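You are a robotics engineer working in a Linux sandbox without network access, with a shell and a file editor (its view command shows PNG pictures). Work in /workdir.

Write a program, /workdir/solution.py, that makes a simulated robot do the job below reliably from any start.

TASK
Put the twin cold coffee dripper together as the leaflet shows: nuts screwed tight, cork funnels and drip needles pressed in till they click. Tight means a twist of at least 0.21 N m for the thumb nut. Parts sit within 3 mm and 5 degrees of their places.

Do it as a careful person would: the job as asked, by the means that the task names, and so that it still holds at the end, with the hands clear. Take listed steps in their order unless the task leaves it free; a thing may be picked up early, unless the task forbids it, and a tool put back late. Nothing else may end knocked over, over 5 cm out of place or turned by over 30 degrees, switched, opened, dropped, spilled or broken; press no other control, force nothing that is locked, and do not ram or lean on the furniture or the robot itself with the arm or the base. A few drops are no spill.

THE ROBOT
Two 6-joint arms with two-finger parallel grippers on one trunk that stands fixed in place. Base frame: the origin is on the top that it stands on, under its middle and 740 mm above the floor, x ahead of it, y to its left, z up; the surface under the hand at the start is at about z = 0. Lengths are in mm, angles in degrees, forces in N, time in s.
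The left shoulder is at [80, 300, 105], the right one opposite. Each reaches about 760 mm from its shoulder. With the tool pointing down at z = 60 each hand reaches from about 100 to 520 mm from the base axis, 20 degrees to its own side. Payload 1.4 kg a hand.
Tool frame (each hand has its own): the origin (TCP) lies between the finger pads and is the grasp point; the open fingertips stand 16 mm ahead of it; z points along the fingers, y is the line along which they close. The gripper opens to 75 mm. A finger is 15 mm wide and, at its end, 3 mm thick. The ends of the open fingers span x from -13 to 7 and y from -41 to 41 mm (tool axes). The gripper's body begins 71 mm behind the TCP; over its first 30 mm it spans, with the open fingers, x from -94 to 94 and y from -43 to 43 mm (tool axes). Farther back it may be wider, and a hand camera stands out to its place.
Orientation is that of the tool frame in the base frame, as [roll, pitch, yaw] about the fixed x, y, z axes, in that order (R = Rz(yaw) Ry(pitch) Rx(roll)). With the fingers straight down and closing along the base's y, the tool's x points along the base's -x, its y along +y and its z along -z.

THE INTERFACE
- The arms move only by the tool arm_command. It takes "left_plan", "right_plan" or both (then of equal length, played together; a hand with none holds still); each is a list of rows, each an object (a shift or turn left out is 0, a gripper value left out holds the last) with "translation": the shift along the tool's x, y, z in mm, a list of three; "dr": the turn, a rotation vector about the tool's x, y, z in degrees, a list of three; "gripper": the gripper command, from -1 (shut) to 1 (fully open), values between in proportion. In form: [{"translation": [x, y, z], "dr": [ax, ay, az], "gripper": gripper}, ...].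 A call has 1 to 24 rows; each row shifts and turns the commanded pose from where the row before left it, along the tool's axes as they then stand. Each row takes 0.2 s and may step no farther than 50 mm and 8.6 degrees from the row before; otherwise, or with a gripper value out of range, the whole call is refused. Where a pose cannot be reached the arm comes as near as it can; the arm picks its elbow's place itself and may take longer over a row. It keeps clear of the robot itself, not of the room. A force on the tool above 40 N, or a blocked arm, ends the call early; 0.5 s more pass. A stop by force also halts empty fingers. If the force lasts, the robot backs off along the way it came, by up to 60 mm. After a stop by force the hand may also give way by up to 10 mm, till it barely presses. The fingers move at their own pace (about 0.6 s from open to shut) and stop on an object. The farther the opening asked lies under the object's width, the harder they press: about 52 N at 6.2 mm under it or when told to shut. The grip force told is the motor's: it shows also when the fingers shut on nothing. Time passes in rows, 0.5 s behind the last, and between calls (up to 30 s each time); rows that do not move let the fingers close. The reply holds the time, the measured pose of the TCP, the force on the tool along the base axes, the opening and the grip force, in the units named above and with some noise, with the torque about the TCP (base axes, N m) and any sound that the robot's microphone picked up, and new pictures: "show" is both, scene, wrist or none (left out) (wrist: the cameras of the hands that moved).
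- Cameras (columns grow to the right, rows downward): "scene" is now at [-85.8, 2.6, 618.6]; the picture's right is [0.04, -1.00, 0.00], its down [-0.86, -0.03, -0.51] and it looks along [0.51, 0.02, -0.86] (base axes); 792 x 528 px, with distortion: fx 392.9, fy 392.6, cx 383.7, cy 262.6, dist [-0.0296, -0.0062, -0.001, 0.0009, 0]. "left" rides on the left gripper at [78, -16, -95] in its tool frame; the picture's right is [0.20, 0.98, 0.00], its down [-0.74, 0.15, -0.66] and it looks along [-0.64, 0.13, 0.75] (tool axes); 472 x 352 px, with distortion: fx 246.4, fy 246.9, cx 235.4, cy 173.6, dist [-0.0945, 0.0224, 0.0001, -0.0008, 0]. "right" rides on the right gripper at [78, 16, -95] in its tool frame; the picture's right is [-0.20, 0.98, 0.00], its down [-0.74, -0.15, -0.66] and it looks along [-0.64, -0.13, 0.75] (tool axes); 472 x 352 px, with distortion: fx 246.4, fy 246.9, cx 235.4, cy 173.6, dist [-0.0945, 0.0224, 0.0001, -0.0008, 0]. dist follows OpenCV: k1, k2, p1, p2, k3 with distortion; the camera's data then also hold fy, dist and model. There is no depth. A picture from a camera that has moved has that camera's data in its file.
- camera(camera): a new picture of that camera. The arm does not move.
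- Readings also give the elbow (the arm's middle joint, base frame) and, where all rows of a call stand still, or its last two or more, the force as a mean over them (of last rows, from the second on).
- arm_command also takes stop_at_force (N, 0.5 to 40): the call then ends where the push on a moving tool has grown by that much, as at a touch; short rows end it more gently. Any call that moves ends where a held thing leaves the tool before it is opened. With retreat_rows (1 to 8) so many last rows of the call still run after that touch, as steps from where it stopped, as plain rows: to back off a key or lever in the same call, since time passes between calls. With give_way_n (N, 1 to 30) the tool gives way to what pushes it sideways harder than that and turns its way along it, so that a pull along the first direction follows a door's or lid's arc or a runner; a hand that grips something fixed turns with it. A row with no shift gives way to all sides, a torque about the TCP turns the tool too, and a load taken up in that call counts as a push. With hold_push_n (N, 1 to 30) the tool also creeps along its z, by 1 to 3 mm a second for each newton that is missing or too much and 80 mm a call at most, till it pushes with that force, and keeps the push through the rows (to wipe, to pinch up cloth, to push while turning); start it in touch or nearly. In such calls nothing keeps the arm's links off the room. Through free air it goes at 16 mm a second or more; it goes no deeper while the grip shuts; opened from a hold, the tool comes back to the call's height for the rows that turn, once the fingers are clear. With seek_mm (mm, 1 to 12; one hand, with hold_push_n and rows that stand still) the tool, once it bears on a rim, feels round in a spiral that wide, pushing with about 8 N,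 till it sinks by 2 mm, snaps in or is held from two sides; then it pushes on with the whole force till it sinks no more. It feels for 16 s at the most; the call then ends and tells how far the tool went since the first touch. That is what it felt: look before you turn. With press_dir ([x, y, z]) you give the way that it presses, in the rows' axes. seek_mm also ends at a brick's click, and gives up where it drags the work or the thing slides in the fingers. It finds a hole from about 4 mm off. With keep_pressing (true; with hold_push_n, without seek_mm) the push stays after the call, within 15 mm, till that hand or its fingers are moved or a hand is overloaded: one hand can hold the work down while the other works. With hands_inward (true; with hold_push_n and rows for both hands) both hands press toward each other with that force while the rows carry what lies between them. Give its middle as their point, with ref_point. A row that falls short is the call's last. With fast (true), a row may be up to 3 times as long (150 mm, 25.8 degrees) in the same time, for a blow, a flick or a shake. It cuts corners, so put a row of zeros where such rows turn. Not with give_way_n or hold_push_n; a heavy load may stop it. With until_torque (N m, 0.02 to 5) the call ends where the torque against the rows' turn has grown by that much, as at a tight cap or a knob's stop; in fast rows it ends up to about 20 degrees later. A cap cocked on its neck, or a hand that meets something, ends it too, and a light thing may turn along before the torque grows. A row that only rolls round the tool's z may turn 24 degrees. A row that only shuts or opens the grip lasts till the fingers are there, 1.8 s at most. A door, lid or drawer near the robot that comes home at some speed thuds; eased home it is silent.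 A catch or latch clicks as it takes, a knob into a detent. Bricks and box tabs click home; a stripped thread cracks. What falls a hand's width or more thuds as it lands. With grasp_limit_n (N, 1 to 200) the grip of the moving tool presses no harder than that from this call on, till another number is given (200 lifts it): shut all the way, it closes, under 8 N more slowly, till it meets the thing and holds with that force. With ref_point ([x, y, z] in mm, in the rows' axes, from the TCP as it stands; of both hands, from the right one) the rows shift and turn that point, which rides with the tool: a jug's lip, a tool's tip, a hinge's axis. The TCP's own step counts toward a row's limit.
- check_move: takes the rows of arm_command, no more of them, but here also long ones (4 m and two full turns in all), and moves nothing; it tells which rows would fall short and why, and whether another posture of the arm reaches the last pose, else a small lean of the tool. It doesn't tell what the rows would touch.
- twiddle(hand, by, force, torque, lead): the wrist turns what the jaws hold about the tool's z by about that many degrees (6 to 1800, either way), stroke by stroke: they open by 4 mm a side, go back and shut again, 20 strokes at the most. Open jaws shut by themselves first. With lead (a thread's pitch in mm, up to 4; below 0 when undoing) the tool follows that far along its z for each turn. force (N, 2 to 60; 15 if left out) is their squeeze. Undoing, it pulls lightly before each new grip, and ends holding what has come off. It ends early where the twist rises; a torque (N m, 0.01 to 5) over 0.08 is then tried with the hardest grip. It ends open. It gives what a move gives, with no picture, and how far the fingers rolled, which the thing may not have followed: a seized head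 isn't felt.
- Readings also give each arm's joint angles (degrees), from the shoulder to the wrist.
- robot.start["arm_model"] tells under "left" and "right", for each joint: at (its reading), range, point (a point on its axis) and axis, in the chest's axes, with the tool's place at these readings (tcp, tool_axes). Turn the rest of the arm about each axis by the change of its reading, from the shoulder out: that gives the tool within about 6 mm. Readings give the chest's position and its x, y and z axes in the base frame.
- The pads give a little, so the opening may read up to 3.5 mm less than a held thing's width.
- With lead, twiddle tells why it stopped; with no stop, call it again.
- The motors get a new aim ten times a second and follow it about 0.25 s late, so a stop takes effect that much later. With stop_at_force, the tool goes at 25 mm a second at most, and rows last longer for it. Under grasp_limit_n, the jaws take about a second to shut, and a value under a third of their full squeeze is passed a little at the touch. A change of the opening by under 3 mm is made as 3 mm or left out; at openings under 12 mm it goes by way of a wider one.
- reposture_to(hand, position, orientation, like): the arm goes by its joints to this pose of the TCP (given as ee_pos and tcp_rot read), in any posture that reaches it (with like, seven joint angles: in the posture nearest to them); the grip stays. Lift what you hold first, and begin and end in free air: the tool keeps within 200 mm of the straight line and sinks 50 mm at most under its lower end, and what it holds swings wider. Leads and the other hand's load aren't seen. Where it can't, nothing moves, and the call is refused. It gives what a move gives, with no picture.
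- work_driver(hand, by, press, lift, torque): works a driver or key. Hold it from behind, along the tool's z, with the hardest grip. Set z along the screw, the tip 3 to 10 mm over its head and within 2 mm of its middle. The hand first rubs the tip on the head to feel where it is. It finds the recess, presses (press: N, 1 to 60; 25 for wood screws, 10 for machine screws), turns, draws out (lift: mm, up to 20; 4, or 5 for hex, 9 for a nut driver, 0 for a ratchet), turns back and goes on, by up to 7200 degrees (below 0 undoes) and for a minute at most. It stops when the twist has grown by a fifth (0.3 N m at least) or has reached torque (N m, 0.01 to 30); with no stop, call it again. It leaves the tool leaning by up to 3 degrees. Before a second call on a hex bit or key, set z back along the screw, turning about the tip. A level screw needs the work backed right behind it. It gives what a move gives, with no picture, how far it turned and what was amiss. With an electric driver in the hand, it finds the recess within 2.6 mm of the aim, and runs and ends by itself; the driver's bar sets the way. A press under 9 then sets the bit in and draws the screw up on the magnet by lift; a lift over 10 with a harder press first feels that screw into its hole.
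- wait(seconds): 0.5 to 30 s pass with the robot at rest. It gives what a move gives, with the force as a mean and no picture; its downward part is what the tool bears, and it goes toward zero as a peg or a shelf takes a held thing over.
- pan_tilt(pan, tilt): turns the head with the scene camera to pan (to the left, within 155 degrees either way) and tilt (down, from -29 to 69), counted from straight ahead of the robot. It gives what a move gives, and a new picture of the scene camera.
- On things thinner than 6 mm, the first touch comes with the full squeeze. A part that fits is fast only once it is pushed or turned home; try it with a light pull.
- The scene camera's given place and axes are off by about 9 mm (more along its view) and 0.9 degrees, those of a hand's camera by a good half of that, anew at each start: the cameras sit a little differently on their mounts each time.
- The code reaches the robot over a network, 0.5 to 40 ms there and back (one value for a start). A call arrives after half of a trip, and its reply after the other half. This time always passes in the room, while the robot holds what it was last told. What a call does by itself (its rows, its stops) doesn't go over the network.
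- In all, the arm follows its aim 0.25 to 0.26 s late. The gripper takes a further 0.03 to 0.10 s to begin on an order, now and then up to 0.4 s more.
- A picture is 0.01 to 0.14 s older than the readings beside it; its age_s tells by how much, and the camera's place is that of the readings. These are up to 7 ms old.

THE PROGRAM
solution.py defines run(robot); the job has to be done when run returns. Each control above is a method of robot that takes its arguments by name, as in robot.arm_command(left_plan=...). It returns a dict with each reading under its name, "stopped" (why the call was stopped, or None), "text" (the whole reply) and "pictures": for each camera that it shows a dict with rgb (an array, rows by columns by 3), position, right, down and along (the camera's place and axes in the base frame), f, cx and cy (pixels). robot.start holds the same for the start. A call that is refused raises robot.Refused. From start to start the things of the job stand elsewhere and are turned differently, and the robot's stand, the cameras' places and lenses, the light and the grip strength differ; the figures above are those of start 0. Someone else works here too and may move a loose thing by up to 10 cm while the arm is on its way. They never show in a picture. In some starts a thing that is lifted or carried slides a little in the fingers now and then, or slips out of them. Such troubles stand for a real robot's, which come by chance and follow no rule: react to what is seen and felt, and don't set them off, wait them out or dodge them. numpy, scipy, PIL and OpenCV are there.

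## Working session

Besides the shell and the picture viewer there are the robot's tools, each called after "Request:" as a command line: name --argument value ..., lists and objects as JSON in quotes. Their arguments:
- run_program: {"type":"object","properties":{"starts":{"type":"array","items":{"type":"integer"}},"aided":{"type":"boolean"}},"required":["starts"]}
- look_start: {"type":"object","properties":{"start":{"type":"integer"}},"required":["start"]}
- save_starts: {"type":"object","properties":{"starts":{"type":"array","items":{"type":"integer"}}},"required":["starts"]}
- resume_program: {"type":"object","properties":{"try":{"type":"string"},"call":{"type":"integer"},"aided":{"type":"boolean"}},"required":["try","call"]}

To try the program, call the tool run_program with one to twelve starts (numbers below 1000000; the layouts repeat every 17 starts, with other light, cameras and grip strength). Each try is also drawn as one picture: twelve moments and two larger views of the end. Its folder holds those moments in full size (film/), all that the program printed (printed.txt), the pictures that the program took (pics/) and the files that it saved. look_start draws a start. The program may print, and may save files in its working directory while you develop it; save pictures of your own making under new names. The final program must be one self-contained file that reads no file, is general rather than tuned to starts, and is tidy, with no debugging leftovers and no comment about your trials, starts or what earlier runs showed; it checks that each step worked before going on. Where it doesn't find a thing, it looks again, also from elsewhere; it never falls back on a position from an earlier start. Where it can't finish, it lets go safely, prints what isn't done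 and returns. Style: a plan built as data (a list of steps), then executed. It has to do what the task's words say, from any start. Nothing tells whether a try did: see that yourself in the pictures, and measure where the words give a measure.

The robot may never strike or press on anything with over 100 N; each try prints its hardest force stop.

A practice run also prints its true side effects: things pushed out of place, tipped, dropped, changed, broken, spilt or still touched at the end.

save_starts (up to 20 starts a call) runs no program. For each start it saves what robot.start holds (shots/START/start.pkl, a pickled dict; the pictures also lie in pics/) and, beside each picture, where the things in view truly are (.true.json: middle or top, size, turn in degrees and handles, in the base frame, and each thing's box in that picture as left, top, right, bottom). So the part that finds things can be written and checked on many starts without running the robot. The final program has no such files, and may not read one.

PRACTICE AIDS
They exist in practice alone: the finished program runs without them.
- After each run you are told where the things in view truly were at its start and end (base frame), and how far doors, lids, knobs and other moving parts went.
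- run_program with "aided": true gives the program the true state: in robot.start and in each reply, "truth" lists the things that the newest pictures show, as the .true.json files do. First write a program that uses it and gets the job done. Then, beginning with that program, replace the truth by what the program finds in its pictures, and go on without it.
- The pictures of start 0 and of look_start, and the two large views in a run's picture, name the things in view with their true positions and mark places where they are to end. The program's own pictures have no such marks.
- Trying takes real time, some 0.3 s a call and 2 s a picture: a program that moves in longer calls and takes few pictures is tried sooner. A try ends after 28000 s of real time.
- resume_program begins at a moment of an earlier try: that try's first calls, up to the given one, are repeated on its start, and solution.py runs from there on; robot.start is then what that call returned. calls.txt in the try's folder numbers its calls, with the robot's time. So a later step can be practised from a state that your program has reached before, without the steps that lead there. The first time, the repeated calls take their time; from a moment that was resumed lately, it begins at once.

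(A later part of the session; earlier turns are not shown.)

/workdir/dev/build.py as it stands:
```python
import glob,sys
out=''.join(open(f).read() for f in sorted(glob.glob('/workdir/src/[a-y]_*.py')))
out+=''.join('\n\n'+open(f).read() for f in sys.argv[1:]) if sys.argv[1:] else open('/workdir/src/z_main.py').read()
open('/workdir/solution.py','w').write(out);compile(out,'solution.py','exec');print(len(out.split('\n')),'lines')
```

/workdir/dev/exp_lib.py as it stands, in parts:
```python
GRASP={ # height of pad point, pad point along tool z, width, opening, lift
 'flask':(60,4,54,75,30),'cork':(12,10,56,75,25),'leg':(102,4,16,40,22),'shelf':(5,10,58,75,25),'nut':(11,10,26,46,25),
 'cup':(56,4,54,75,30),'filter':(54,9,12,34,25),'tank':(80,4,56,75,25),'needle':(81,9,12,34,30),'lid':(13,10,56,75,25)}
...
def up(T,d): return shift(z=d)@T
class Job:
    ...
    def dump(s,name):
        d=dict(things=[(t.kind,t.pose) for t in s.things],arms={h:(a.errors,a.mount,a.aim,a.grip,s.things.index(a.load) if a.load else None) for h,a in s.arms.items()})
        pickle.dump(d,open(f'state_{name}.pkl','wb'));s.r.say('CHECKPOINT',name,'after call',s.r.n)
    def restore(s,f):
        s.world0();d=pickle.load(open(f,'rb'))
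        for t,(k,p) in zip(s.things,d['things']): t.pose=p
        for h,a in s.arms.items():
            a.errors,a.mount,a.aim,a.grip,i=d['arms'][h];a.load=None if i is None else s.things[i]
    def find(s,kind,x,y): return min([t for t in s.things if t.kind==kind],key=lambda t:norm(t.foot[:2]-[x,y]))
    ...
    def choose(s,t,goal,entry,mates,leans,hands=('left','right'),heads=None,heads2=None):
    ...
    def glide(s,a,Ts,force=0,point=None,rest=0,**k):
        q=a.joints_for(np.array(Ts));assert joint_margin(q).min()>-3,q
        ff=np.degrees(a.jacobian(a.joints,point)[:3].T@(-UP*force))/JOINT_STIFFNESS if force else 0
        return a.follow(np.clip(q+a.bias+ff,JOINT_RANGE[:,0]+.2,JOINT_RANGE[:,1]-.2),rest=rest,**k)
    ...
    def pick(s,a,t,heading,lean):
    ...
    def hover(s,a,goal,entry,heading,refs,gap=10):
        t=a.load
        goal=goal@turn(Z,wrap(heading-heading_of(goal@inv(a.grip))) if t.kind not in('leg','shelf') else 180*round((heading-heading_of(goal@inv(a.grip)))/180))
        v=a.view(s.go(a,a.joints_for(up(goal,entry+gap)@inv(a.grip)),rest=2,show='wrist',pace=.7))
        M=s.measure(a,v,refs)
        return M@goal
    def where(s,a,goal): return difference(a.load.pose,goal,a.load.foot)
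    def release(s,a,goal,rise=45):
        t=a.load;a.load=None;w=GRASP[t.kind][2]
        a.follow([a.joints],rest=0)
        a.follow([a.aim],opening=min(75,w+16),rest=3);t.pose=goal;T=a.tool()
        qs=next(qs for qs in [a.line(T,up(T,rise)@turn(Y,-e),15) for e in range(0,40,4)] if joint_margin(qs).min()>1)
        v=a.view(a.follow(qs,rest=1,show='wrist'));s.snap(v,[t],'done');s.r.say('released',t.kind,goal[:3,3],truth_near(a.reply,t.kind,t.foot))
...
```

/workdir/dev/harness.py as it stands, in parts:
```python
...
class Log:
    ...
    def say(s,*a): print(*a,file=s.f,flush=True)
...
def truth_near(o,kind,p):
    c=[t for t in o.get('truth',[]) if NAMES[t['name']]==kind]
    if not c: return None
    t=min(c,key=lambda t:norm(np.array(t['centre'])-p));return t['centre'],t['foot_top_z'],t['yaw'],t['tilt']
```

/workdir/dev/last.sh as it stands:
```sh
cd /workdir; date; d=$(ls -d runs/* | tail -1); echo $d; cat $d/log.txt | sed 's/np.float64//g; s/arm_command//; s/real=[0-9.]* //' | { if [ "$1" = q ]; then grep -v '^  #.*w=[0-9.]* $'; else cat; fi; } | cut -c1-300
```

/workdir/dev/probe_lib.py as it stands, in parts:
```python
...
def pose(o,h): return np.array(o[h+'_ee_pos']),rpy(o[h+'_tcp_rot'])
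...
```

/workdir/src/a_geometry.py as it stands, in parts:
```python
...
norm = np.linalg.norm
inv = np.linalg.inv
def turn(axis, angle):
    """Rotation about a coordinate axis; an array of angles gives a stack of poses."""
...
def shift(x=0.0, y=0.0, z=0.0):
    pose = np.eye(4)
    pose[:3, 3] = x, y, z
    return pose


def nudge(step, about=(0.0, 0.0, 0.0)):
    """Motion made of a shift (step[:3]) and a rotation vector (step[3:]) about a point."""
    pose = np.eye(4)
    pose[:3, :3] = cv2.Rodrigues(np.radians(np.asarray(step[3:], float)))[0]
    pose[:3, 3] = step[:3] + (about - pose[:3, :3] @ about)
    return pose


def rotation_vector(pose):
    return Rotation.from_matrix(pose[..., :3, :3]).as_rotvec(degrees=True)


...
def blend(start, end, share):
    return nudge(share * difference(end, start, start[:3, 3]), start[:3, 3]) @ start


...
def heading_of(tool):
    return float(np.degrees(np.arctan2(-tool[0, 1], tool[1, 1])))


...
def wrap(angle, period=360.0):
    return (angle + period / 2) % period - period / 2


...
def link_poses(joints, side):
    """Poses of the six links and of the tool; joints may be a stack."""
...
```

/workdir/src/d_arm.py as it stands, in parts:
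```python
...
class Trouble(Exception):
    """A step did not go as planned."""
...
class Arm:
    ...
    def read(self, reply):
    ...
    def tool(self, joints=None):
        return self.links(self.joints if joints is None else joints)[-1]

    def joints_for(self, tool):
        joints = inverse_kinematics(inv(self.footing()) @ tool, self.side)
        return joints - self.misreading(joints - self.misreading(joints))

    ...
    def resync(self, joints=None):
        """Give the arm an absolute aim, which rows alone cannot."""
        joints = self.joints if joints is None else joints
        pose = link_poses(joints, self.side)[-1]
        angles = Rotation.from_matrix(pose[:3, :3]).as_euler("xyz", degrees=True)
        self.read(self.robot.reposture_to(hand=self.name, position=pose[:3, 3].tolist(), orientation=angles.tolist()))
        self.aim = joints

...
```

Request:
resume_program --try "020_start0" --call 215 --aided true

```text
start 0: the program ran to its end; ended at 412 s after 43 calls; force stops 0; side effects: none; picture: runs/021_start0/film.png
truly, at the start (base frame, mm): dripper shelf middle [245.0, -30.0, 17.0], turned -90.0 degrees; dripper leg middle [490.0, 20.0, 76.0], turned -90.0 degrees; coffee flask middle [113.0, -52.0, 36.0], turned -65.0 degrees; grounds cup middle [398.0, 277.0, 34.0], turned -13.0 degrees; mesh filter middle [231.0, 335.0, 30.0], turned 12.0 degrees; water tank middle [506.0, 275.0, 48.0], turned -175.0 degrees; tank lid middle [464.0, 172.0, 8.0], turned 104.0 degrees; dripper leg middle [490.0, -80.0, 76.0], turned -90.0 degrees; coffee flask middle [235.0, -333.0, 36.0], turned -85.0 degrees; grounds cup middle [339.0, -254.0, 34.0], turned -24.0 degrees; mesh filter middle [132.0, -232.0, 30.0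], turned -8.0 degrees; water tank middle [653.0, -326.0, 48.0], turned -99.0 degrees; tank lid middle [477.0, -155.0, 8.0], turned -170.0 degrees; cork funnel middle [106.0, 101.0, 8.0], turned 166.0 degrees; thumb nut middle [200.0, 244.0, 8.0], turned -12.0 degrees; drip needle middle [230.0, -217.0, 52.0], turned 90.0 degrees
truly, at the end (base frame, mm): dripper shelf middle [369.0, -30.0, 131.0], turned -90.0 degrees; dripper leg middle [370.0, 85.0, 80.0], turned -91.0 degrees; coffee flask middle [370.0, 19.0, 55.0], turned -95.0 degrees; grounds cup middle [398.0, 277.0, 34.0], turned -13.0 degrees; mesh filter middle [231.0, 335.0, 30.0], turned 12.0 degrees; water tank middle [506.0, 275.0, 48.0], turned -175.0 degrees; tank lid middle [464.0, 172.0, 8.0], turned 104.0 degrees; dripper leg middle [370.0, -145.0, 80.0], turned -90.0 degrees; coffee flask middle [370.0, -81.0, 55.0], turned -26.0 degrees; grounds cup middle [339.0, -254.0, 34.0], turned -24.0 degrees; mesh filter middle [132.0, -232.0, 30.0], turned -8.0 degrees; water tank middle [653.0, -326.0, 48.0], turned -99.0 degrees; tank lid middle [477.0, -155.0, 8.0], turned -170.0 degrees; cork funnel middle [370.0, 19.0, 92.0], turned -165.0 degrees; thumb nut middle [370.0, 85.0, 147.0], turned 25.0 degrees; drip needle middle [230.0, -217.0, 52.0], turned 90.0 degrees
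```

```bash
cd /workdir && sh dev/last.sh q
```

```text
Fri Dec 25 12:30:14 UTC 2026
runs/021_start0
back [-0.74  1.17  6.94 -0.16  0.25 25.  ]
regrip [ 0.05  0.99  6.84 -0.13 -0.06 24.88] 26.9
CHECKPOINT stroke0 after call 3
turned -10 [  1.12  -0.64   6.94   0.26  -0.36 -19.61]  [ 0.13 -0.14  0.53 -0.22  0.54  0.36] [0.09, 0.08, 0.09]
turned -55 [ -0.26  -1.01   6.79  -0.19  -0.6  -64.59]  [-0.06  0.33 -0.19  0.49 -0.06  0.4 ] [-0.01, 0.01, 0.08]
turned -100 [  -1.86    1.12    6.39   -0.01   -0.9  -110.17] ([370.0, 86.0, 149.0], [141.0, 158.0], 113.0, 1) [ 0.12  0.56 -0.6   0.73 -0.35  0.  ] [0.03, -0.1, 0.07]
back [-0.35  0.2   5.93 -0.28 -0.   25.04]
regrip [-0.08  0.1   5.81 -0.18  0.03 24.87] 26.5
CHECKPOINT stroke1 after call 9
turned -10 [  0.51  -0.85   6.06   0.25  -0.17 -19.52]  [ 0.19 -0.28  0.65 -0.41  0.51  0.54] [0.03, 0.16, 0.1]
turned -55 [ -1.11  -0.58   5.66  -0.04  -0.45 -64.45]  [ 0.17  0.32 -0.29  0.51  0.21  0.7 ] [0.06, -0.06, 0.1]
turned -100 [  -1.99    1.5     5.39    0.13   -0.61 -109.79] ([370.0, 85.0, 149.0], [141.0, 157.0], -22.0, 0) [ 0.31  0.54 -0.67  0.85 -0.06  0.57] [0.0, -0.03, 0.12]
back [-0.96  1.52  7.12 -0.16  0.03 24.78]
regrip [-1.09  1.25  7.09 -0.09  0.07 25.01] 26.9
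CHECKPOINT stroke2 after call 15
turned -10 [  0.15  -0.41   6.93   0.35  -0.36 -19.58]  [ 0.28 -0.04  0.61 -0.46  0.68  0.51] [0.08, 0.13, 0.08]
turned -55 [ -0.89  -0.05   6.79  -0.    -0.91 -64.58]  [ 0.14  0.83 -0.67  0.79  0.18  0.54] [0.07, 0.05, 0.07]
turned -100 [  -1.45    2.1     6.29    0.28   -1.06 -109.83] ([370.0, 86.0, 149.0], [141.0, 157.0], -156.0, 0) [ 0.29  1.14 -1.24  1.21 -0.11  0.51] [-0.04, 0.0, 0.09]
back [-1.41 -0.09  6.14 -0.27 -0.01 24.84]
regrip [-0.89 -0.29  6.14 -0.15 -0.06 24.88] 26.5
CHECKPOINT stroke3 after call 21
turned -10 [ -0.01  -0.91   5.93   0.24  -0.37 -19.51]  [ 0.3  -0.07  0.59 -0.39  0.62  0.62] [0.05, 0.07, 0.09]
turned -55 [ -1.34  -0.23   5.9   -0.1   -0.64 -64.76]  [ 0.16  0.49 -0.21  0.39  0.04  0.42] [-0.03, 0.01, 0.07]
turned -100 [  -1.48    2.04    5.5     0.12   -0.62 -109.58] ([369.0, 85.0, 148.0], [140.0, 156.0], 69.0, 0) [ 0.32  0.71 -0.6   0.7  -0.04  0.79] [-0.04, -0.03, 0.07]
back [-2.07 -0.12  4.26 -0.3   0.3  24.95]
regrip [-1.4  -0.23  4.47 -0.24 -0.1  24.84] 26.9
CHECKPOINT stroke4 after call 27
turned -10 [  0.02  -0.25   4.34   0.35  -0.07 -19.58]  [ 0.22 -0.23  0.64 -0.57  0.54  0.49] [0.09, 0.04, 0.04]
turned -55 [ -1.08   0.08   4.22   0.35  -0.5  -64.39]  [ 0.37  0.52 -0.45  0.54  0.65  0.81] [0.02, -0.02, 0.06]
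turned -100 [  -1.71    0.92    3.88    0.29   -0.43 -109.88] ([370.0, 85.0, 148.0], [140.0, 156.0], -66.0, 0) [ 0.31  0.35 -0.3   0.55  0.12  0.44] [-0.06, -0.08, 0.07]
back [-1.67  0.68  4.55 -0.06  0.28 24.73]
regrip [-0.65  0.24  4.45 -0.27 -0.01 24.94] 26.5
CHECKPOINT stroke5 after call 33
turned -10 [  0.06  -0.54   4.78   0.16  -0.47 -19.65]  [ 0.24  0.14  0.31 -0.16  0.52  0.44] [0.03, 0.08, 0.12]
turned -55 [ -1.64  -0.54   4.39  -0.08  -0.55 -64.55]  [ 0.23  0.36 -0.1   0.37  0.16  0.67] [-0.02, 0.04, 0.08]
turned -100 [  -1.49    1.98    4.06   -0.02   -0.6  -110.04] ([370.0, 85.0, 148.0], [139.0, 156.0], 159.0, 0) [ 0.25  0.51 -0.38  0.42 -0.21  0.26] [-0.02, -0.04, 0.08]
back [-1.85  0.47  4.34 -0.17  0.03 24.77]
regrip [-0.99  0.54  4.37 -0.23 -0.1  24.94] 26.9
CHECKPOINT stroke6 after call 39
turned -10 [ -0.02  -0.46   4.11   0.33  -0.27 -19.38]  [ 0.29 -0.11  0.62 -0.52  0.7   0.73] [0.01, 0.04, 0.04]
turned -55 [ -1.24   0.09   4.27   0.27  -0.7  -64.3 ]  [ 0.36  0.69 -0.47  0.6   0.6   0.92] [-0.02, -0.02, 0.1]
turned -100 [  -1.46    1.91    3.79    0.36   -0.83 -109.76] ([369.0, 85.0, 147.0], [139.0, 155.0], 25.0, 0) [ 0.35  0.95 -0.97  1.03  0.05  0.62] [-0.04, 0.0, 0.07]
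```

```bash
cd /workdir
cat > dev/e4.py <<'E'
def arc(a,g,h0,h1,z,step):
    base=g@turn(Z,-heading_of(g@inv(a.grip)))
    hs=np.linspace(h0,h1,int(np.ceil(abs(h1-h0)/step))+1)[1:]
    return [up(base@turn(Z,h),z)@inv(a.grip) for h in hs]
def send(r,a,qs,ws,**k):
    P=link_poses(np.array([a.aim]+list(qs)),a.side)[-1];st=inv(P[:-1])@P[1:]
    rows=[dict(translation=s[:3,3].tolist(),dr=v.tolist(),gripper=float(np.clip(2*w/75-1,-1,1))) for s,v,w in zip(st,rotation_vector(st),ws)]
    o=a.read(r.arm_command(**{a.name+'_plan':rows},**k));a.aim=qs[-1];return o
def experiment(r,j):
    j.restore('/workdir/runs/021_start0/state_stroke6.pkl');L,R=j.arms['left'],j.arms['right'];a=L;a.bias=np.zeros(6)
    a.read(r.start);a.resync()
    goal=j.base.pose@shift(0,115,136);goal=goal@turn(Z,wrap(10-heading_of(goal@inv(a.grip))))
    g=shift(.2,1.4,.2)@goal
    z=3.3
    for n in range(6):
        back=list(a.joints_for(np.array(arc(a,g,-100,35,z,23))));fw=list(a.joints_for(np.array(arc(a,g,35,-100,z-.3,17))))
        qs=[a.aim]*2+back+[back[-1]]*3+fw;ws=[40]*(2+len(back))+[23]*(3+len(fw));z-=.375
        o=send(r,a,qs,ws,fast=True,show='wrist');r.say('stroke',n,j.where(a,g),truth_near(o,'nut',g[:3,3]),truth_near(o,'shelf',g[:3,3]),a.aim-a.joints,o['left_moment'],o['left_gripper_force'],a.opening)
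        if abs(o['left_moment'][2])>.25: return
    j.dump('near')
    for n in range(4):
        back=list(a.joints_for(np.array(arc(a,g,-100,35,z,23))))
        send(r,a,[a.aim]*2+back+[back[-1]]*3,[40]*(2+len(back))+[0]*3,fast=True);z=max(0,z-.375);j.dump(f'grip{n}')
        for T in arc(a,g,35,-100,z,15):
            o=send(r,a,list(a.joints_for(np.array([blend(a.tool(a.aim),T,.5),T]))),[0,0],fast=True)
            r.say('step',j.where(a,g),a.aim-a.joints,o['left_moment'])
            if abs(o['left_moment'][2])>.2: break
        else: continue
        break
    j.dump('snug')
    for i in range(14):
        T=nudge(np.r_[0,0,0,0,0,-3.],g[:3,3])@a.tool(a.aim)
        o=send(r,a,[a.joints_for(T)],[0],show='wrist' if i%2 else 'none');r.say('step',j.where(a,g),a.aim-a.joints,o['left_moment'],truth_near(o,'nut',g[:3,3]) if i%2 else '')
        if o.get('heard'): break
E
python3 dev/build.py dev/harness.py dev/exp_lib.py dev/e4.py
```

```text
934 lines
```

Request:
resume_program --try "021_start0" --call 258 --aided true

```text
start 0: the program ran to its end; ended at 485 s after 49 calls; force stops 0; side effects: cd shelf is still touched; cd nut0 is still touched; picture: runs/022_start0/film.png
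truly, at the start (base frame, mm): dripper shelf middle [245.0, -30.0, 17.0], turned -90.0 degrees; dripper leg middle [490.0, 20.0, 76.0], turned -90.0 degrees; coffee flask middle [113.0, -52.0, 36.0], turned -65.0 degrees; grounds cup middle [398.0, 277.0, 34.0], turned -13.0 degrees; mesh filter middle [231.0, 335.0, 30.0], turned 12.0 degrees; water tank middle [506.0, 275.0, 48.0], turned -175.0 degrees; tank lid middle [464.0, 172.0, 8.0], turned 104.0 degrees; dripper leg middle [490.0, -80.0, 76.0], turned -90.0 degrees; coffee flask middle [235.0, -333.0, 36.0], turned -85.0 degrees; grounds cup middle [339.0, -254.0, 34.0], turned -24.0 degrees; mesh filter middle [132.0, -232.0, 30.0], turned -8.0 degrees; water tank middle [653.0, -326.0, 48.0], turned -99.0 degrees; tank lid middle [477.0, -155.0, 8.0], turned -170.0 degrees; cork funnel middle [106.0, 101.0, 8.0], turned 166.0 degrees; thumb nut middle [200.0, 244.0, 8.0], turned -12.0 degrees; drip needle middle [230.0, -217.0, 52.0], turned 90.0 degrees
truly, at the end (base frame, mm): dripper shelf middle [369.0, -31.0, 131.0], turned -90.0 degrees; dripper leg middle [370.0, 85.0, 80.0], turned -91.0 degrees; coffee flask middle [370.0, 19.0, 55.0], turned -95.0 degrees; grounds cup middle [398.0, 277.0, 34.0], turned -13.0 degrees; mesh filter middle [231.0, 335.0, 30.0], turned 12.0 degrees; water tank middle [506.0, 275.0, 48.0], turned -175.0 degrees; tank lid middle [464.0, 172.0, 8.0], turned 104.0 degrees; dripper leg middle [370.0, -145.0, 80.0], turned -90.0 degrees; coffee flask middle [370.0, -81.0, 55.0], turned -26.0 degrees; grounds cup middle [339.0, -254.0, 34.0], turned -24.0 degrees; mesh filter middle [132.0, -232.0, 30.0], turned -8.0 degrees; water tank middle [653.0, -326.0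, 48.0], turned -99.0 degrees; tank lid middle [477.0, -155.0, 8.0], turned -170.0 degrees; cork funnel middle [370.0, 19.0, 92.0], turned -165.0 degrees; thumb nut middle [370.0, 85.0, 144.0], turned -67.0 degrees; drip needle middle [230.0, -217.0, 52.0], turned 90.0 degrees
```

```bash
cd /workdir && sh dev/last.sh q
```

```text
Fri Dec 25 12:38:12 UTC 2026
runs/022_start0
stroke 0 [  -1.87    0.9     4.49    0.13   -0.6  -109.79] ([370.0, 85.0, 147.0], [139.0, 155.0], -100.0, 0) ([369.0, -30.0, 131.0], [126.0, 136.0], -90.0, 0) [ 0.23  0.4  -0.27  0.56 -0.06  0.48] [-0.03, -0.02, 0.06] 30.7 27.1
stroke 1 [  -2.24    2.06    2.6     0.13   -0.61 -109.89] ([370.0, 86.0, 146.0], [138.0, 155.0], 127.0, 0) ([369.0, -29.0, 131.0], [126.0, 136.0], -90.0, 0) [ 0.4   0.6  -0.91  1.03 -0.06  0.56] [-0.04, 0.05, 0.06] 30.6 26.5
stroke 2 [  -1.86    1.47    3.91    0.37   -0.51 -109.84] ([370.0, 85.0, 146.0], [138.0, 154.0], -1.0, 0) ([370.0, -30.0, 131.0], [126.0, 136.0], -90.0, 0) [ 0.4   0.51 -0.36  0.6   0.17  0.58] [0.04, -0.08, 0.08] 28.8 26.7
stroke 3 [  -2.21    0.92    2.58   -0.02   -0.61 -109.94] ([371.0, 85.0, 146.0], [138.0, 154.0], -134.0, 0) ([371.0, -29.0, 131.0], [126.0, 136.0], -90.0, 0) [ 0.2   0.28 -0.29  0.59 -0.2   0.32] [-0.02, -0.07, 0.06] 30.5 27.1
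stroke 4 [  -2.2     1.69    2.59   -0.09   -0.83 -110.21] ([370.0, 85.0, 145.0], [137.0, 153.0], 97.0, 0) ([370.0, -29.0, 131.0], [126.0, 136.0], -89.0, 0) [ 0.21  0.5  -0.53  0.67 -0.38  0.06] [-0.02, -0.1, 0.09] 30.1 26.5
stroke 5 [  -2.06    1.55    1.08    0.14   -0.45 -109.93] ([370.0, 85.0, 145.0], [137.0, 153.0], -31.0, 0) ([370.0, -29.0, 131.0], [126.0, 136.0], -90.0, 0) [ 0.35  0.39 -0.6   0.77 -0.    0.46] [0.0, 0.02, 0.07] 30.4 26.7
CHECKPOINT near after call 7
CHECKPOINT grip0 after call 8
step [ 0.49  1.16  2.04  0.12 -0.37 10.4 ] [-0.01  0.11  0.12 -0.14  0.41  0.32] [0.08, 0.12, 0.11]
step [ 1.2   0.67  1.95  0.11 -0.4  -4.82] [-0.03  0.13  0.06  0.08  0.35  0.05] [0.08, 0.09, 0.1]
step [  1.43  -0.68   1.8    0.27  -0.17 -19.72] [ 0.06 -0.34  0.68 -0.33  0.41  0.22] [0.02, 0.01, 0.12]
step [  0.69  -1.64   1.81   0.15  -0.17 -34.86] [ 0.1  -0.33  0.65 -0.21  0.26  0.15] [0.04, -0.01, 0.07]
step [ -0.31  -1.62   1.98  -0.06  -0.39 -49.74] [0.1  0.01 0.2  0.2  0.12 0.33] [0.06, 0.01, 0.12]
step [ -1.47  -1.19   1.69  -0.06  -0.54 -64.85] [ 0.18  0.22 -0.15  0.5   0.05  0.34] [-0.01, 0.05, 0.05]
step [ -1.99  -0.35   1.6    0.04  -0.58 -79.72] [ 0.26  0.36 -0.36  0.67  0.11  0.54] [0.05, -0.01, 0.05]
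step [ -2.44   0.47   1.51  -0.06  -0.62 -94.83] [ 0.24  0.36 -0.38  0.69 -0.12  0.48] [-0.03, -0.06, 0.12]
step [  -2.14    1.84    1.25    0.13   -0.77 -109.75] [ 0.33  0.73 -0.96  1.11 -0.11  0.65] [-0.01, 0.0, 0.06]
CHECKPOINT grip1 after call 18
step [-0.16  0.76  1.29  0.48 -0.27 10.33] [ 0.19 -0.12  0.37 -0.49  0.64  0.42] [0.09, 0.02, 0.08]
step [ 0.75  1.13  0.81  0.29 -0.28 -4.85] [-0.    0.1  -0.06  0.03  0.42  0.03] [0.06, -0.07, 0.1]
step [  0.44   0.41   1.02   0.36  -0.47 -19.77] [ 0.19  0.27 -0.25  0.22  0.63  0.22] [0.1, -0.01, 0.09]
step [  0.22   0.05   0.98   0.36  -0.61 -34.65] [ 0.25  0.46 -0.53  0.53  0.7   0.37] [0.05, -0.02, 0.09]
step [ -0.17  -0.46   0.83   0.31  -0.49 -49.69] [ 0.25  0.35 -0.41  0.51  0.54  0.38] [0.09, -0.06, 0.12]
step [ -0.3    0.31   0.63   0.11  -0.93 -64.94] [ 0.1   1.   -1.37  1.28  0.14  0.12] [0.01, -0.04, 0.09]
step [ -1.16   0.02   0.89   0.22  -0.89 -80.11] [ 0.2   0.8  -1.04  1.11  0.09  0.06] [-0.06, -0.09, 0.06]
step [ -1.57   0.25   0.64   0.3   -1.   -95.04] [ 0.21  0.87 -1.22  1.34  0.02  0.18] [-0.01, -0.05, 0.12]
step [  -1.96    0.73    0.53    0.15   -0.74 -110.16] [ 0.19  0.46 -0.65  0.85 -0.16  0.06] [0.0, -0.07, 0.12]
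CHECKPOINT grip2 after call 28
step [ 0.51  1.16  0.    0.29 -0.22 10.26] [-0.   -0.05  0.04 -0.07  0.42  0.19] [0.03, 0.09, 0.12]
step [ 0.95  0.13 -0.25  0.33 -0.17 -4.43] [ 0.11 -0.26  0.28 -0.19  0.56  0.57] [0.05, 0.06, 0.12]
step [  1.05  -0.73  -0.2    0.33  -0.17 -19.28] [ 0.17 -0.32  0.35 -0.13  0.65  0.72] [0.01, 0.01, 0.12]
step [  0.47  -1.26  -0.1    0.2   -0.38 -34.73] [ 0.18  0.01 -0.1   0.39  0.45  0.31] [0.09, 0.1, 0.11]
step [ -0.59  -1.57  -0.32   0.14  -0.35 -49.57] [ 0.25  0.02 -0.17  0.5   0.42  0.57] [0.07, -0.03, 0.16]
step [ -1.9   -0.61  -0.16  -0.11  -0.65 -64.65] [ 0.25  0.52 -0.83  1.02  0.1   0.61] [-0.04, -0.05, 0.15]
step [ -2.37  -0.09  -0.19  -0.08  -0.56 -79.26] [ 0.31  0.47 -0.77  1.06  0.17  1.08] [0.03, -0.03, 0.21]
CHECKPOINT snug after call 35
step [ -1.86  -0.12  -0.21  -0.3   -0.68 -82.07] [ 0.11  0.59 -0.97  1.24 -0.07  1.14] [0.04, 0.01, 0.15] 
step [ -2.04  -0.03  -0.27  -0.34  -0.66 -85.05] [ 0.12  0.55 -0.93  1.22 -0.12  1.19] [0.03, -0.05, 0.19] ([370.0, 86.0, 144.0], [136.0, 152.0], -32.0, 0)
step [ -2.21   0.5   -0.27  -0.09  -0.71 -87.8 ] [ 0.28  0.78 -1.24  1.51  0.16  1.55] [0.04, 0.05, 0.21] 
step [ -2.44   0.58  -0.37  -0.12  -0.66 -91.08] [ 0.28  0.64 -1.06  1.34  0.03  1.28] [0.04, 0.01, 0.24] ([370.0, 85.0, 144.0], [136.0, 152.0], -38.0, 0)
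step [ -2.53   0.74  -0.36  -0.13  -0.52 -93.96] [ 0.31  0.53 -0.89  1.23  0.07  1.44] [0.02, -0.04, 0.23] 
step [ -2.11   1.19  -0.37  -0.17  -0.77 -96.77] [ 0.24  0.91 -1.45  1.65 -0.04  1.6 ] [0.06, 0.05, 0.22] ([370.0, 86.0, 144.0], [136.0, 152.0], -43.0, 0)
step [ -2.34   1.36  -0.36  -0.04  -0.61 -99.6 ] [ 0.35  0.8  -1.29  1.58  0.13  1.86] [0.02, 0.02, 0.28] 
step [  -2.03    1.28   -0.36   -0.26   -0.69 -102.7 ] [ 0.19  0.78 -1.27  1.52 -0.16  1.63] [0.06, -0.01, 0.26] ([370.0, 86.0, 144.0], [136.0, 152.0], -49.0, 0)
step [  -2.38    1.59   -0.61   -0.2    -0.42 -105.89] [ 0.31  0.49 -0.9   1.2  -0.08  1.55] [0.0, -0.04, 0.26] 
step [  -2.38    1.75   -0.59   -0.23   -0.4  -108.64] [ 0.31  0.51 -0.93  1.29 -0.09  1.82] [0.01, -0.08, 0.27] ([370.0, 85.0, 144.0], [136.0, 152.0], -55.0, 0)
step [  -2.16    1.79   -0.62   -0.33   -0.28 -111.73] [ 0.26  0.34 -0.7   1.03 -0.18  1.68] [-0.02, -0.03, 0.28] 
step [  -2.03    2.19   -0.68   -0.31   -0.33 -114.44] [ 0.3   0.53 -0.99  1.3  -0.18  2.02] [0.03, -0.06, 0.27] ([370.0, 85.0, 144.0], [136.0, 152.0], -61.0, 0)
step [  -2.17    2.08   -0.71   -0.35   -0.25 -117.7 ] [ 0.28  0.29 -0.63  1.01 -0.24  1.72] [0.0, -0.03, 0.31] 
step [  -1.82    2.58   -0.78   -0.06   -0.48 -120.08] [ 0.37  0.92 -1.58  1.89 -0.11  2.48] [0.08, 0.1, 0.28] ([370.0, 85.0, 144.0], [136.0, 152.0], -67.0, 0)
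```

```bash
cd /workdir && python3 - <<'E'
s=open('dev/e4.py').read()
i=s.index('def experiment')
open('dev/e4.py','w').write(s[:i]+'''def experiment(r,j):
    j.restore('/workdir/runs/022_start0/state_snug.pkl');L,R=j.arms['left'],j.arms['right'];a=L;a.bias=np.zeros(6)
    a.read(r.start);a.resync()
    goal=j.base.pose@shift(0,115,136);goal=goal@turn(Z,wrap(10-heading_of(goal@inv(a.grip))))
    g=shift(.2,1.4,.2)@goal
    z=1.5;h=-110
    for n in range(3):
        back=list(a.joints_for(np.array(arc(a,g,h,35,z,23))));h=-100
        o=send(r,a,[a.aim]*2+back+[back[-1]]*3,[40]*(2+len(back))+[0]*3,fast=True,show='wrist');r.say(truth_near(o,'nut',g[:3,3]));j.dump(f'grip{n}')
        for T in arc(a,g,35,-100,z,15):
            o=send(r,a,list(a.joints_for(np.array([blend(a.tool(a.aim),T,.5),T,T,T]))),[0]*4,fast=True,show='wrist')
            r.say('step',j.where(a,g),a.aim-a.joints,o['left_moment'],truth_near(o,'nut',g[:3,3]),truth_near(o,'leg',g[:3,3]))
            if o.get('heard'): return
''')
E
python3 dev/build.py dev/harness.py dev/exp_lib.py dev/e4.py
```

```text
921 lines
```

Request:
resume_program --try "022_start0" --call 307 --aided true

```text
start 0: the program ran to its end; ended at 532 s after 31 calls; force stops 0; side effects: cd nut0 is still touched; picture: runs/023_start0/film.png
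truly, at the start (base frame, mm): dripper shelf middle [245.0, -30.0, 17.0], turned -90.0 degrees; dripper leg middle [490.0, 20.0, 76.0], turned -90.0 degrees; coffee flask middle [113.0, -52.0, 36.0], turned -65.0 degrees; grounds cup middle [398.0, 277.0, 34.0], turned -13.0 degrees; mesh filter middle [231.0, 335.0, 30.0], turned 12.0 degrees; water tank middle [506.0, 275.0, 48.0], turned -175.0 degrees; tank lid middle [464.0, 172.0, 8.0], turned 104.0 degrees; dripper leg middle [490.0, -80.0, 76.0], turned -90.0 degrees; coffee flask middle [235.0, -333.0, 36.0], turned -85.0 degrees; grounds cup middle [339.0, -254.0, 34.0], turned -24.0 degrees; mesh filter middle [132.0, -232.0, 30.0], turned -8.0 degrees; water tank middle [653.0, -326.0, 48.0], turned -99.0 degrees; tank lid middle [477.0, -155.0, 8.0], turned -170.0 degrees; cork funnel middle [106.0, 101.0, 8.0], turned 166.0 degrees; thumb nut middle [200.0, 244.0, 8.0], turned -12.0 degrees; drip needle middle [230.0, -217.0, 52.0], turned 90.0 degrees
truly, at the end (base frame, mm): dripper shelf middle [367.0, -31.0, 132.0], turned -89.0 degrees; dripper leg middle [368.0, 85.0, 81.0], turned -90.0 degrees; coffee flask middle [370.0, 19.0, 55.0], turned -95.0 degrees; grounds cup middle [398.0, 277.0, 34.0], turned -13.0 degrees; mesh filter middle [231.0, 335.0, 30.0], turned 12.0 degrees; water tank middle [506.0, 275.0, 48.0], turned -175.0 degrees; tank lid middle [464.0, 172.0, 8.0], turned 104.0 degrees; dripper leg middle [370.0, -145.0, 80.0], turned -90.0 degrees; coffee flask middle [370.0, -81.0, 55.0], turned -26.0 degrees; grounds cup middle [339.0, -254.0, 34.0], turned -24.0 degrees; mesh filter middle [132.0, -232.0, 30.0], turned -8.0 degrees; water tank middle [653.0, -326.0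, 48.0], turned -99.0 degrees; tank lid middle [477.0, -155.0, 8.0], turned -170.0 degrees; cork funnel middle [370.0, 19.0, 92.0], turned -165.0 degrees; thumb nut middle [366.0, 85.0, 145.0], turned -66.0 degrees; drip needle middle [230.0, -217.0, 52.0], turned 90.0 degrees
```

```bash
cd /workdir && sh dev/last.sh q
```

```text
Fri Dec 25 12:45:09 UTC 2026
runs/023_start0
([369.0, 85.0, 144.0], [136.0, 152.0], -65.0, 0)
CHECKPOINT grip0 after call 2
step [ 1.93  0.68  2.71 -0.07 -0.47 12.44] [ 0.01 -0.45  0.87 -0.8   0.78  2.46] [0.09, 0.02, 0.37] ([370.0, 85.0, 144.0], [136.0, 152.0], -67.0, 0) ([370.0, 85.0, 80.0], [8.0, 152.0], -91.0, 0)
step [ 2.89 -0.75  2.59 -0.11 -0.62 -2.47] [ 0.08 -0.44  0.77 -0.37  1.    2.5 ] [0.1, 0.0, 0.43] ([370.0, 85.0, 144.0], [136.0, 152.0], -67.0, 0) ([370.0, 85.0, 80.0], [8.0, 152.0], -91.0, 0)
step [  3.42  -2.64   2.55  -0.25  -0.79 -17.36] [ 0.06 -0.39  0.59  0.21  1.04  2.53] [0.09, 0.02, 0.43] ([370.0, 85.0, 144.0], [136.0, 152.0], -67.0, 0) ([370.0, 85.0, 80.0], [8.0, 152.0], -91.0, 0)
step [  1.14  -3.18   2.45  -0.34  -0.49 -32.28] [ 0.14 -0.32  0.52  0.2   0.9   2.73] [0.08, 0.02, 0.39] ([370.0, 85.0, 144.0], [136.0, 152.0], -67.0, 0) ([370.0, 85.0, 80.0], [8.0, 152.0], -91.0, 0)
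step [ -0.17  -5.43   2.49  -0.57  -0.79 -47.56] [ 0.13 -0.31  0.4   0.87  0.56  2.55] [0.04, 0.02, 0.39] ([370.0, 86.0, 144.0], [136.0, 152.0], -67.0, 0) ([370.0, 85.0, 80.0], [8.0, 152.0], -91.0, 0)
step [ -3.23  -4.79   2.55  -0.58  -1.38 -62.6 ] [ 0.33  0.41 -0.64  1.96  0.45  2.78] [0.02, -0.01, 0.39] ([369.0, 86.0, 144.0], [136.0, 152.0], -67.0, 1) ([369.0, 86.0, 80.0], [8.0, 153.0], -91.0, 1)
step [ -3.96  -4.4    3.01   0.04  -1.59 -79.24] [ 0.28  0.36 -0.43  1.8   0.13  1.08] [0.0, -0.12, 0.13] ([370.0, 92.0, 144.0], [135.0, 153.0], -67.0, 3) ([370.0, 88.0, 80.0], [8.0, 153.0], -90.0, 3)
  #10  left t=500.1 rows=4 F=[-0.5, 0.2, 0.0] M=[-0.04, 0.01, -0.01] w=0.0 {'stopped': 'stopped in row 4 (left hand): the held thing left the tool; the commanded pose is now the measured one', 'stopped in row 4 (left hand)': 'the held thing left the tool; the commanded pose is now the measured one'}
step [-18.74   2.27   7.42  -2.45  -4.39 -95.71] [ 0.8   0.93 -0.63  3.13 -3.15  0.9 ] [-0.04, 0.01, -0.01] ([370.0, 90.0, 144.0], [135.0, 153.0], -67.0, 2) ([370.0, 87.0, 80.0], [8.0, 153.0], -90.0, 2)
step [ -15.63    8.5     7.82   -1.39   -4.49 -110.44] [ 1.07  1.5  -1.08  2.98 -2.6   1.09] [0.03, -0.03, 0.03] ([370.0, 91.0, 144.0], [135.0, 153.0], -67.0, 3) ([370.0, 88.0, 80.0], [8.0, 153.0], -90.0, 3)
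([364.0, 85.0, 145.0], [136.0, 154.0], -66.0, 3)
CHECKPOINT grip1 after call 12
step [ 4.41  3.4   7.31  0.23 -1.95 11.35] [0.01 0.33 0.56 0.1  1.73 1.06] [0.11, 0.01, 0.17] ([364.0, 85.0, 145.0], [136.0, 154.0], -67.0, 3) ([367.0, 85.0, 81.0], [8.0, 154.0], -90.0, 3)
  #14  left t=507.2 rows=4 F=[3.0, 1.2, 0.9] M=[0.14, -0.03, 0.06] w=0.0 {'stopped': 'stopped in row 3 (left hand): the held thing left the tool; the commanded pose is now the measured one', 'stopped in row 3 (left hand)': 'the held thing left the tool; the commanded pose is now the measured one'}
step [10.02 -1.27  9.38 -0.1  -3.21 -3.76] [0.05 0.45 0.45 1.69 1.99 0.74] [0.14, -0.03, 0.06] ([361.0, 85.0, 146.0], [136.0, 155.0], -67.0, 4) ([365.0, 85.0, 82.0], [8.0, 156.0], -90.0, 4)
step [ 12.44  -6.23   8.75   0.72  -3.52 -18.54] [ 0.15 -0.21  1.    2.01  2.56  0.74] [0.03, 0.03, 0.02] ([361.0, 85.0, 146.0], [136.0, 155.0], -67.0, 4) ([366.0, 85.0, 82.0], [8.0, 155.0], -90.0, 4)
step [  9.18 -11.57   8.68   0.61  -3.75 -33.63] [ 0.24 -0.01  0.63  2.76  2.12  0.84] [0.04, 0.06, 0.04] ([362.0, 85.0, 145.0], [136.0, 155.0], -66.0, 4) ([366.0, 85.0, 82.0], [8.0, 155.0], -90.0, 4)
step [  4.49 -14.36   8.78   0.84  -4.   -48.48] [0.38 0.28 0.27 3.29 1.97 1.2 ] [0.02, 0.02, 0.05] ([362.0, 85.0, 145.0], [136.0, 155.0], -66.0, 4) ([366.0, 85.0, 82.0], [8.0, 155.0], -90.0, 4)
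step [  2.12 -12.64   9.42   1.6   -3.89 -63.8 ] [ 0.23  0.89 -0.22  3.21  1.88  0.77] [-0.03, -0.01, 0.01] ([362.0, 85.0, 145.0], [136.0, 154.0], -66.0, 3) ([366.0, 85.0, 82.0], [8.0, 155.0], -90.0, 3)
step [  0.1  -10.71  10.17   2.33  -3.34 -78.35] [ 0.29  1.19 -0.2   2.75  2.17  1.31] [0.01, 0.05, 0.01] ([363.0, 85.0, 145.0], [136.0, 154.0], -66.0, 3) ([367.0, 85.0, 81.0], [8.0, 155.0], -90.0, 3)
step [ -1.91 -11.24  10.67   2.87  -3.5  -93.37] [ 0.04  1.58 -0.52  3.13  1.87  1.24] [0.01, 0.0, 0.02] ([366.0, 85.0, 145.0], [136.0, 153.0], -66.0, 2) ([368.0, 85.0, 81.0], [8.0, 154.0], -90.0, 2)
step [  -5.35  -10.28   10.41    3.82   -2.74 -108.62] [0.32 1.28 0.12 2.66 2.19 1.39] [0.06, -0.06, 0.05] ([366.0, 85.0, 145.0], [136.0, 153.0], -66.0, 2) ([368.0, 85.0, 81.0], [8.0, 154.0], -90.0, 2)
([362.0, 85.0, 145.0], [136.0, 154.0], -66.0, 3)
CHECKPOINT grip2 after call 22
step [14.51  3.25  8.6  -0.07 -3.98 11.89] [-0.03 -0.16  0.93  1.89  2.95  1.27] [0.02, 0.0, 0.04] ([362.0, 85.0, 145.0], [136.0, 154.0], -66.0, 3) ([366.0, 85.0, 81.0], [8.0, 155.0], -90.0, 3)
step [14.62 -3.01  9.01  0.36 -4.03 -2.98] [ 0.29 -0.3   1.08  2.05  3.11  1.46] [0.04, 0.0, 0.01] ([363.0, 85.0, 145.0], [136.0, 154.0], -66.0, 3) ([366.0, 85.0, 81.0], [8.0, 155.0], -90.0, 3)
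step [ 12.39  -8.6    9.08   0.33  -4.02 -18.09] [ 0.36 -0.08  0.74  2.65  2.68  1.41] [0.04, 0.01, 0.07] ([363.0, 85.0, 145.0], [136.0, 154.0], -66.0, 3) ([366.0, 85.0, 81.0], [8.0, 155.0], -90.0, 3)
step [  8.41 -12.81   9.08   0.3   -3.93 -33.55] [0.31 0.02 0.61 2.98 1.96 1.08] [0.01, 0.04, 0.04] ([363.0, 85.0, 145.0], [136.0, 154.0], -66.0, 3) ([366.0, 85.0, 81.0], [8.0, 155.0], -90.0, 3)
step [  3.46 -15.35   8.97   0.86  -3.9  -48.49] [ 0.56 -0.02  0.73  3.04  2.05  1.36] [0.01, 0.0, 0.05] ([363.0, 85.0, 145.0], [136.0, 154.0], -66.0, 3) ([367.0, 85.0, 81.0], [8.0, 155.0], -90.0, 3)
step [ -0.64 -15.37   9.12   1.3   -4.35 -63.83] [ 0.46  0.67 -0.13  3.82  1.7   1.05] [-0.02, -0.05, 0.05] ([364.0, 87.0, 145.0], [136.0, 154.0], -66.0, 3) ([367.0, 86.0, 81.0], [8.0, 155.0], -90.0, 3)
step [ -1.43 -12.61  11.28   2.35  -4.33 -78.54] [ 0.29  1.57 -0.65  3.7   1.98  1.15] [0.0, -0.02, 0.03] ([365.0, 85.0, 145.0], [136.0, 154.0], -66.0, 2) ([367.0, 85.0, 81.0], [8.0, 154.0], -90.0, 2)
step [ -3.02 -11.2   10.48   3.34  -3.72 -93.46] [ 0.34  1.81 -0.89  3.61  2.26  1.35] [0.0, -0.01, 0.07] ([366.0, 85.0, 145.0], [136.0, 153.0], -66.0, 2) ([368.0, 85.0, 81.0], [8.0, 154.0], -90.0, 2)
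step [  -5.95  -10.55   10.4     3.57   -3.45 -108.5 ] [ 0.12  1.68 -0.56  3.41  1.73  1.37] [0.02, 0.01, 0.07] ([366.0, 85.0, 145.0], [136.0, 153.0], -66.0, 2) ([368.0, 85.0, 81.0], [8.0, 154.0], -90.0, 2)
```

```bash
cd /workdir
cat >> dev/exp_lib.py <<'E'
def land(r,j,a,g,entry,tries=10,tol=.9,inz=3):
    G=lambda z,o:shift(*o,z)@g@inv(a.grip);a.bias=np.zeros(6)
    for k in range(tries):
        o=1.1*np.sqrt(k)*np.array([np.cos(2.4*k),np.sin(2.4*k)])
        for i in range(5):
            j.glide(a,[G(entry+z,o) for z in (9,9,6,3.5)]);e=j.where(a,g);err=e[:3]-[*o,entry+3.5];r.say('  aim',err,e[3:])
            ok=norm(err[:2])<tol and abs(err[2])<2.5
            a.bias=a.bias+(.3 if ok else .7)*(a.joints_for(G(entry+3.5,o))-a.joints)
            if ok: break
        j.glide(a,[G(entry+z,o) for z in (1,-2,-5)]);w=j.where(a,g);r.say('peck',k,o,w)
        if w[2]<entry-inz: return o
    raise Trouble('not in')
def sink(r,j,a,g,z0,z1,o=(0,0)):
    j.glide(a,[shift(*o,z)@g@inv(a.grip) for z in np.linspace(z0,z1,int((z0-z1)/5)+2)[1:]]);r.say('down',j.where(a,g))
E
cat > dev/e5.py <<'E'
def experiment(r,j):
    j.restore('/workdir/runs/023_start0/state_grip2.pkl');L,R=j.arms['left'],j.arms['right'];a=L;a.bias=np.zeros(6)
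    a.read(r.start);a.resync()
    j.release(a,j.base.pose@shift(0,115,136));r.wait(seconds=2);o=r.camera(camera='left');r.say([truth_near(o,k,[370,85,100]) for k in('nut','leg','shelf')])
    shelf=j.find('shelf',370,-30);fix=[x for x in j.things if x.kind in('shelf','leg','base')]
    cup=t=j.find('cup',398,277);goal=j.base.pose@shift(0,50,125)
    a,lean,h1,h2=j.choose(t,goal,11,[],[15,20,25,30],['left'])
    j.pick(a,t,h1,lean);g=j.hover(a,goal,11,h2,fix);j.dump('cuphover');o=land(r,j,a,g,11);sink(r,j,a,g,6,-3,o);j.release(a,goal);j.dump('cup')
    t=j.find('filter',231,335);goal=j.base.pose@shift(0,50,138)
    a,lean,h1,h2=j.choose(t,goal,55,[],[25,30,35,40],['left'])
    j.pick(a,t,h1,lean);g=j.hover(a,goal,55,h2,[shelf,cup]);j.dump('filterhover');o=land(r,j,a,g,55);sink(r,j,a,g,50,10,o);sink(r,j,a,g,10,0,o);sink(r,j,a,g,0,-5,o);j.release(a,goal);j.dump('filter')
    t=j.find('tank',506,275);goal=j.base.pose@shift(0,50,186)
    GRASP['tank']=(62,4,56,75,25)
    a,lean,h1,h2=j.choose(t,goal,14,[],[25,30,35,40],['left'])
    j.pick(a,t,h1,lean);g=j.hover(a,goal,14,h2,[shelf,cup]);j.dump('tankhover');o=land(r,j,a,g,7);sink(r,j,a,g,2,-3,o);j.release(a,goal);j.dump('tank')
    r.camera(camera='scene')
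E
python3 dev/build.py dev/harness.py dev/exp_lib.py dev/e5.py
```

```text
930 lines
```

Request:
resume_program --try "023_start0" --call 338 --aided true

```text
start 0: the program ran to its end; ended at 624 s after 54 calls; force stops 0; side effects: none; picture: runs/024_start0/film.png
truly, at the start (base frame, mm): dripper shelf middle [245.0, -30.0, 17.0], turned -90.0 degrees; dripper leg middle [490.0, 20.0, 76.0], turned -90.0 degrees; coffee flask middle [113.0, -52.0, 36.0], turned -65.0 degrees; grounds cup middle [398.0, 277.0, 34.0], turned -13.0 degrees; mesh filter middle [231.0, 335.0, 30.0], turned 12.0 degrees; water tank middle [506.0, 275.0, 48.0], turned -175.0 degrees; tank lid middle [464.0, 172.0, 8.0], turned 104.0 degrees; dripper leg middle [490.0, -80.0, 76.0], turned -90.0 degrees; coffee flask middle [235.0, -333.0, 36.0], turned -85.0 degrees; grounds cup middle [339.0, -254.0, 34.0], turned -24.0 degrees; mesh filter middle [132.0, -232.0, 30.0], turned -8.0 degrees; water tank middle [653.0, -326.0, 48.0], turned -99.0 degrees; tank lid middle [477.0, -155.0, 8.0], turned -170.0 degrees; cork funnel middle [106.0, 101.0, 8.0], turned 166.0 degrees; thumb nut middle [200.0, 244.0, 8.0], turned -12.0 degrees; drip needle middle [230.0, -217.0, 52.0], turned 90.0 degrees
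truly, at the end (base frame, mm): dripper shelf middle [370.0, -31.0, 131.0], turned -89.0 degrees; dripper leg middle [370.0, 85.0, 80.0], turned -90.0 degrees; coffee flask middle [370.0, 19.0, 55.0], turned -95.0 degrees; grounds cup middle [370.0, 19.0, 152.0], turned -133.0 degrees; water tank middle [370.0, 20.0, 226.0], turned 95.0 degrees; tank lid middle [464.0, 172.0, 8.0], turned 104.0 degrees; dripper leg middle [370.0, -145.0, 80.0], turned -90.0 degrees; coffee flask middle [370.0, -81.0, 55.0], turned -26.0 degrees; grounds cup middle [339.0, -254.0, 34.0], turned -24.0 degrees; mesh filter middle [132.0, -232.0, 30.0], turned -8.0 degrees; water tank middle [653.0, -326.0, 48.0], turned -99.0 degrees; tank lid middle [477.0, -155.0, 8.0], turned -170.0 degrees; cork funnel middle [370.0, 19.0, 92.0], turned -165.0 degrees; thumb nut middle [370.0, 85.0, 144.0], turned -67.0 degrees; drip needle middle [230.0, -217.0, 52.0], turned 90.0 degrees; cork funnel middle [370.0, -81.0, 92.0], turned 58.0 degrees
```

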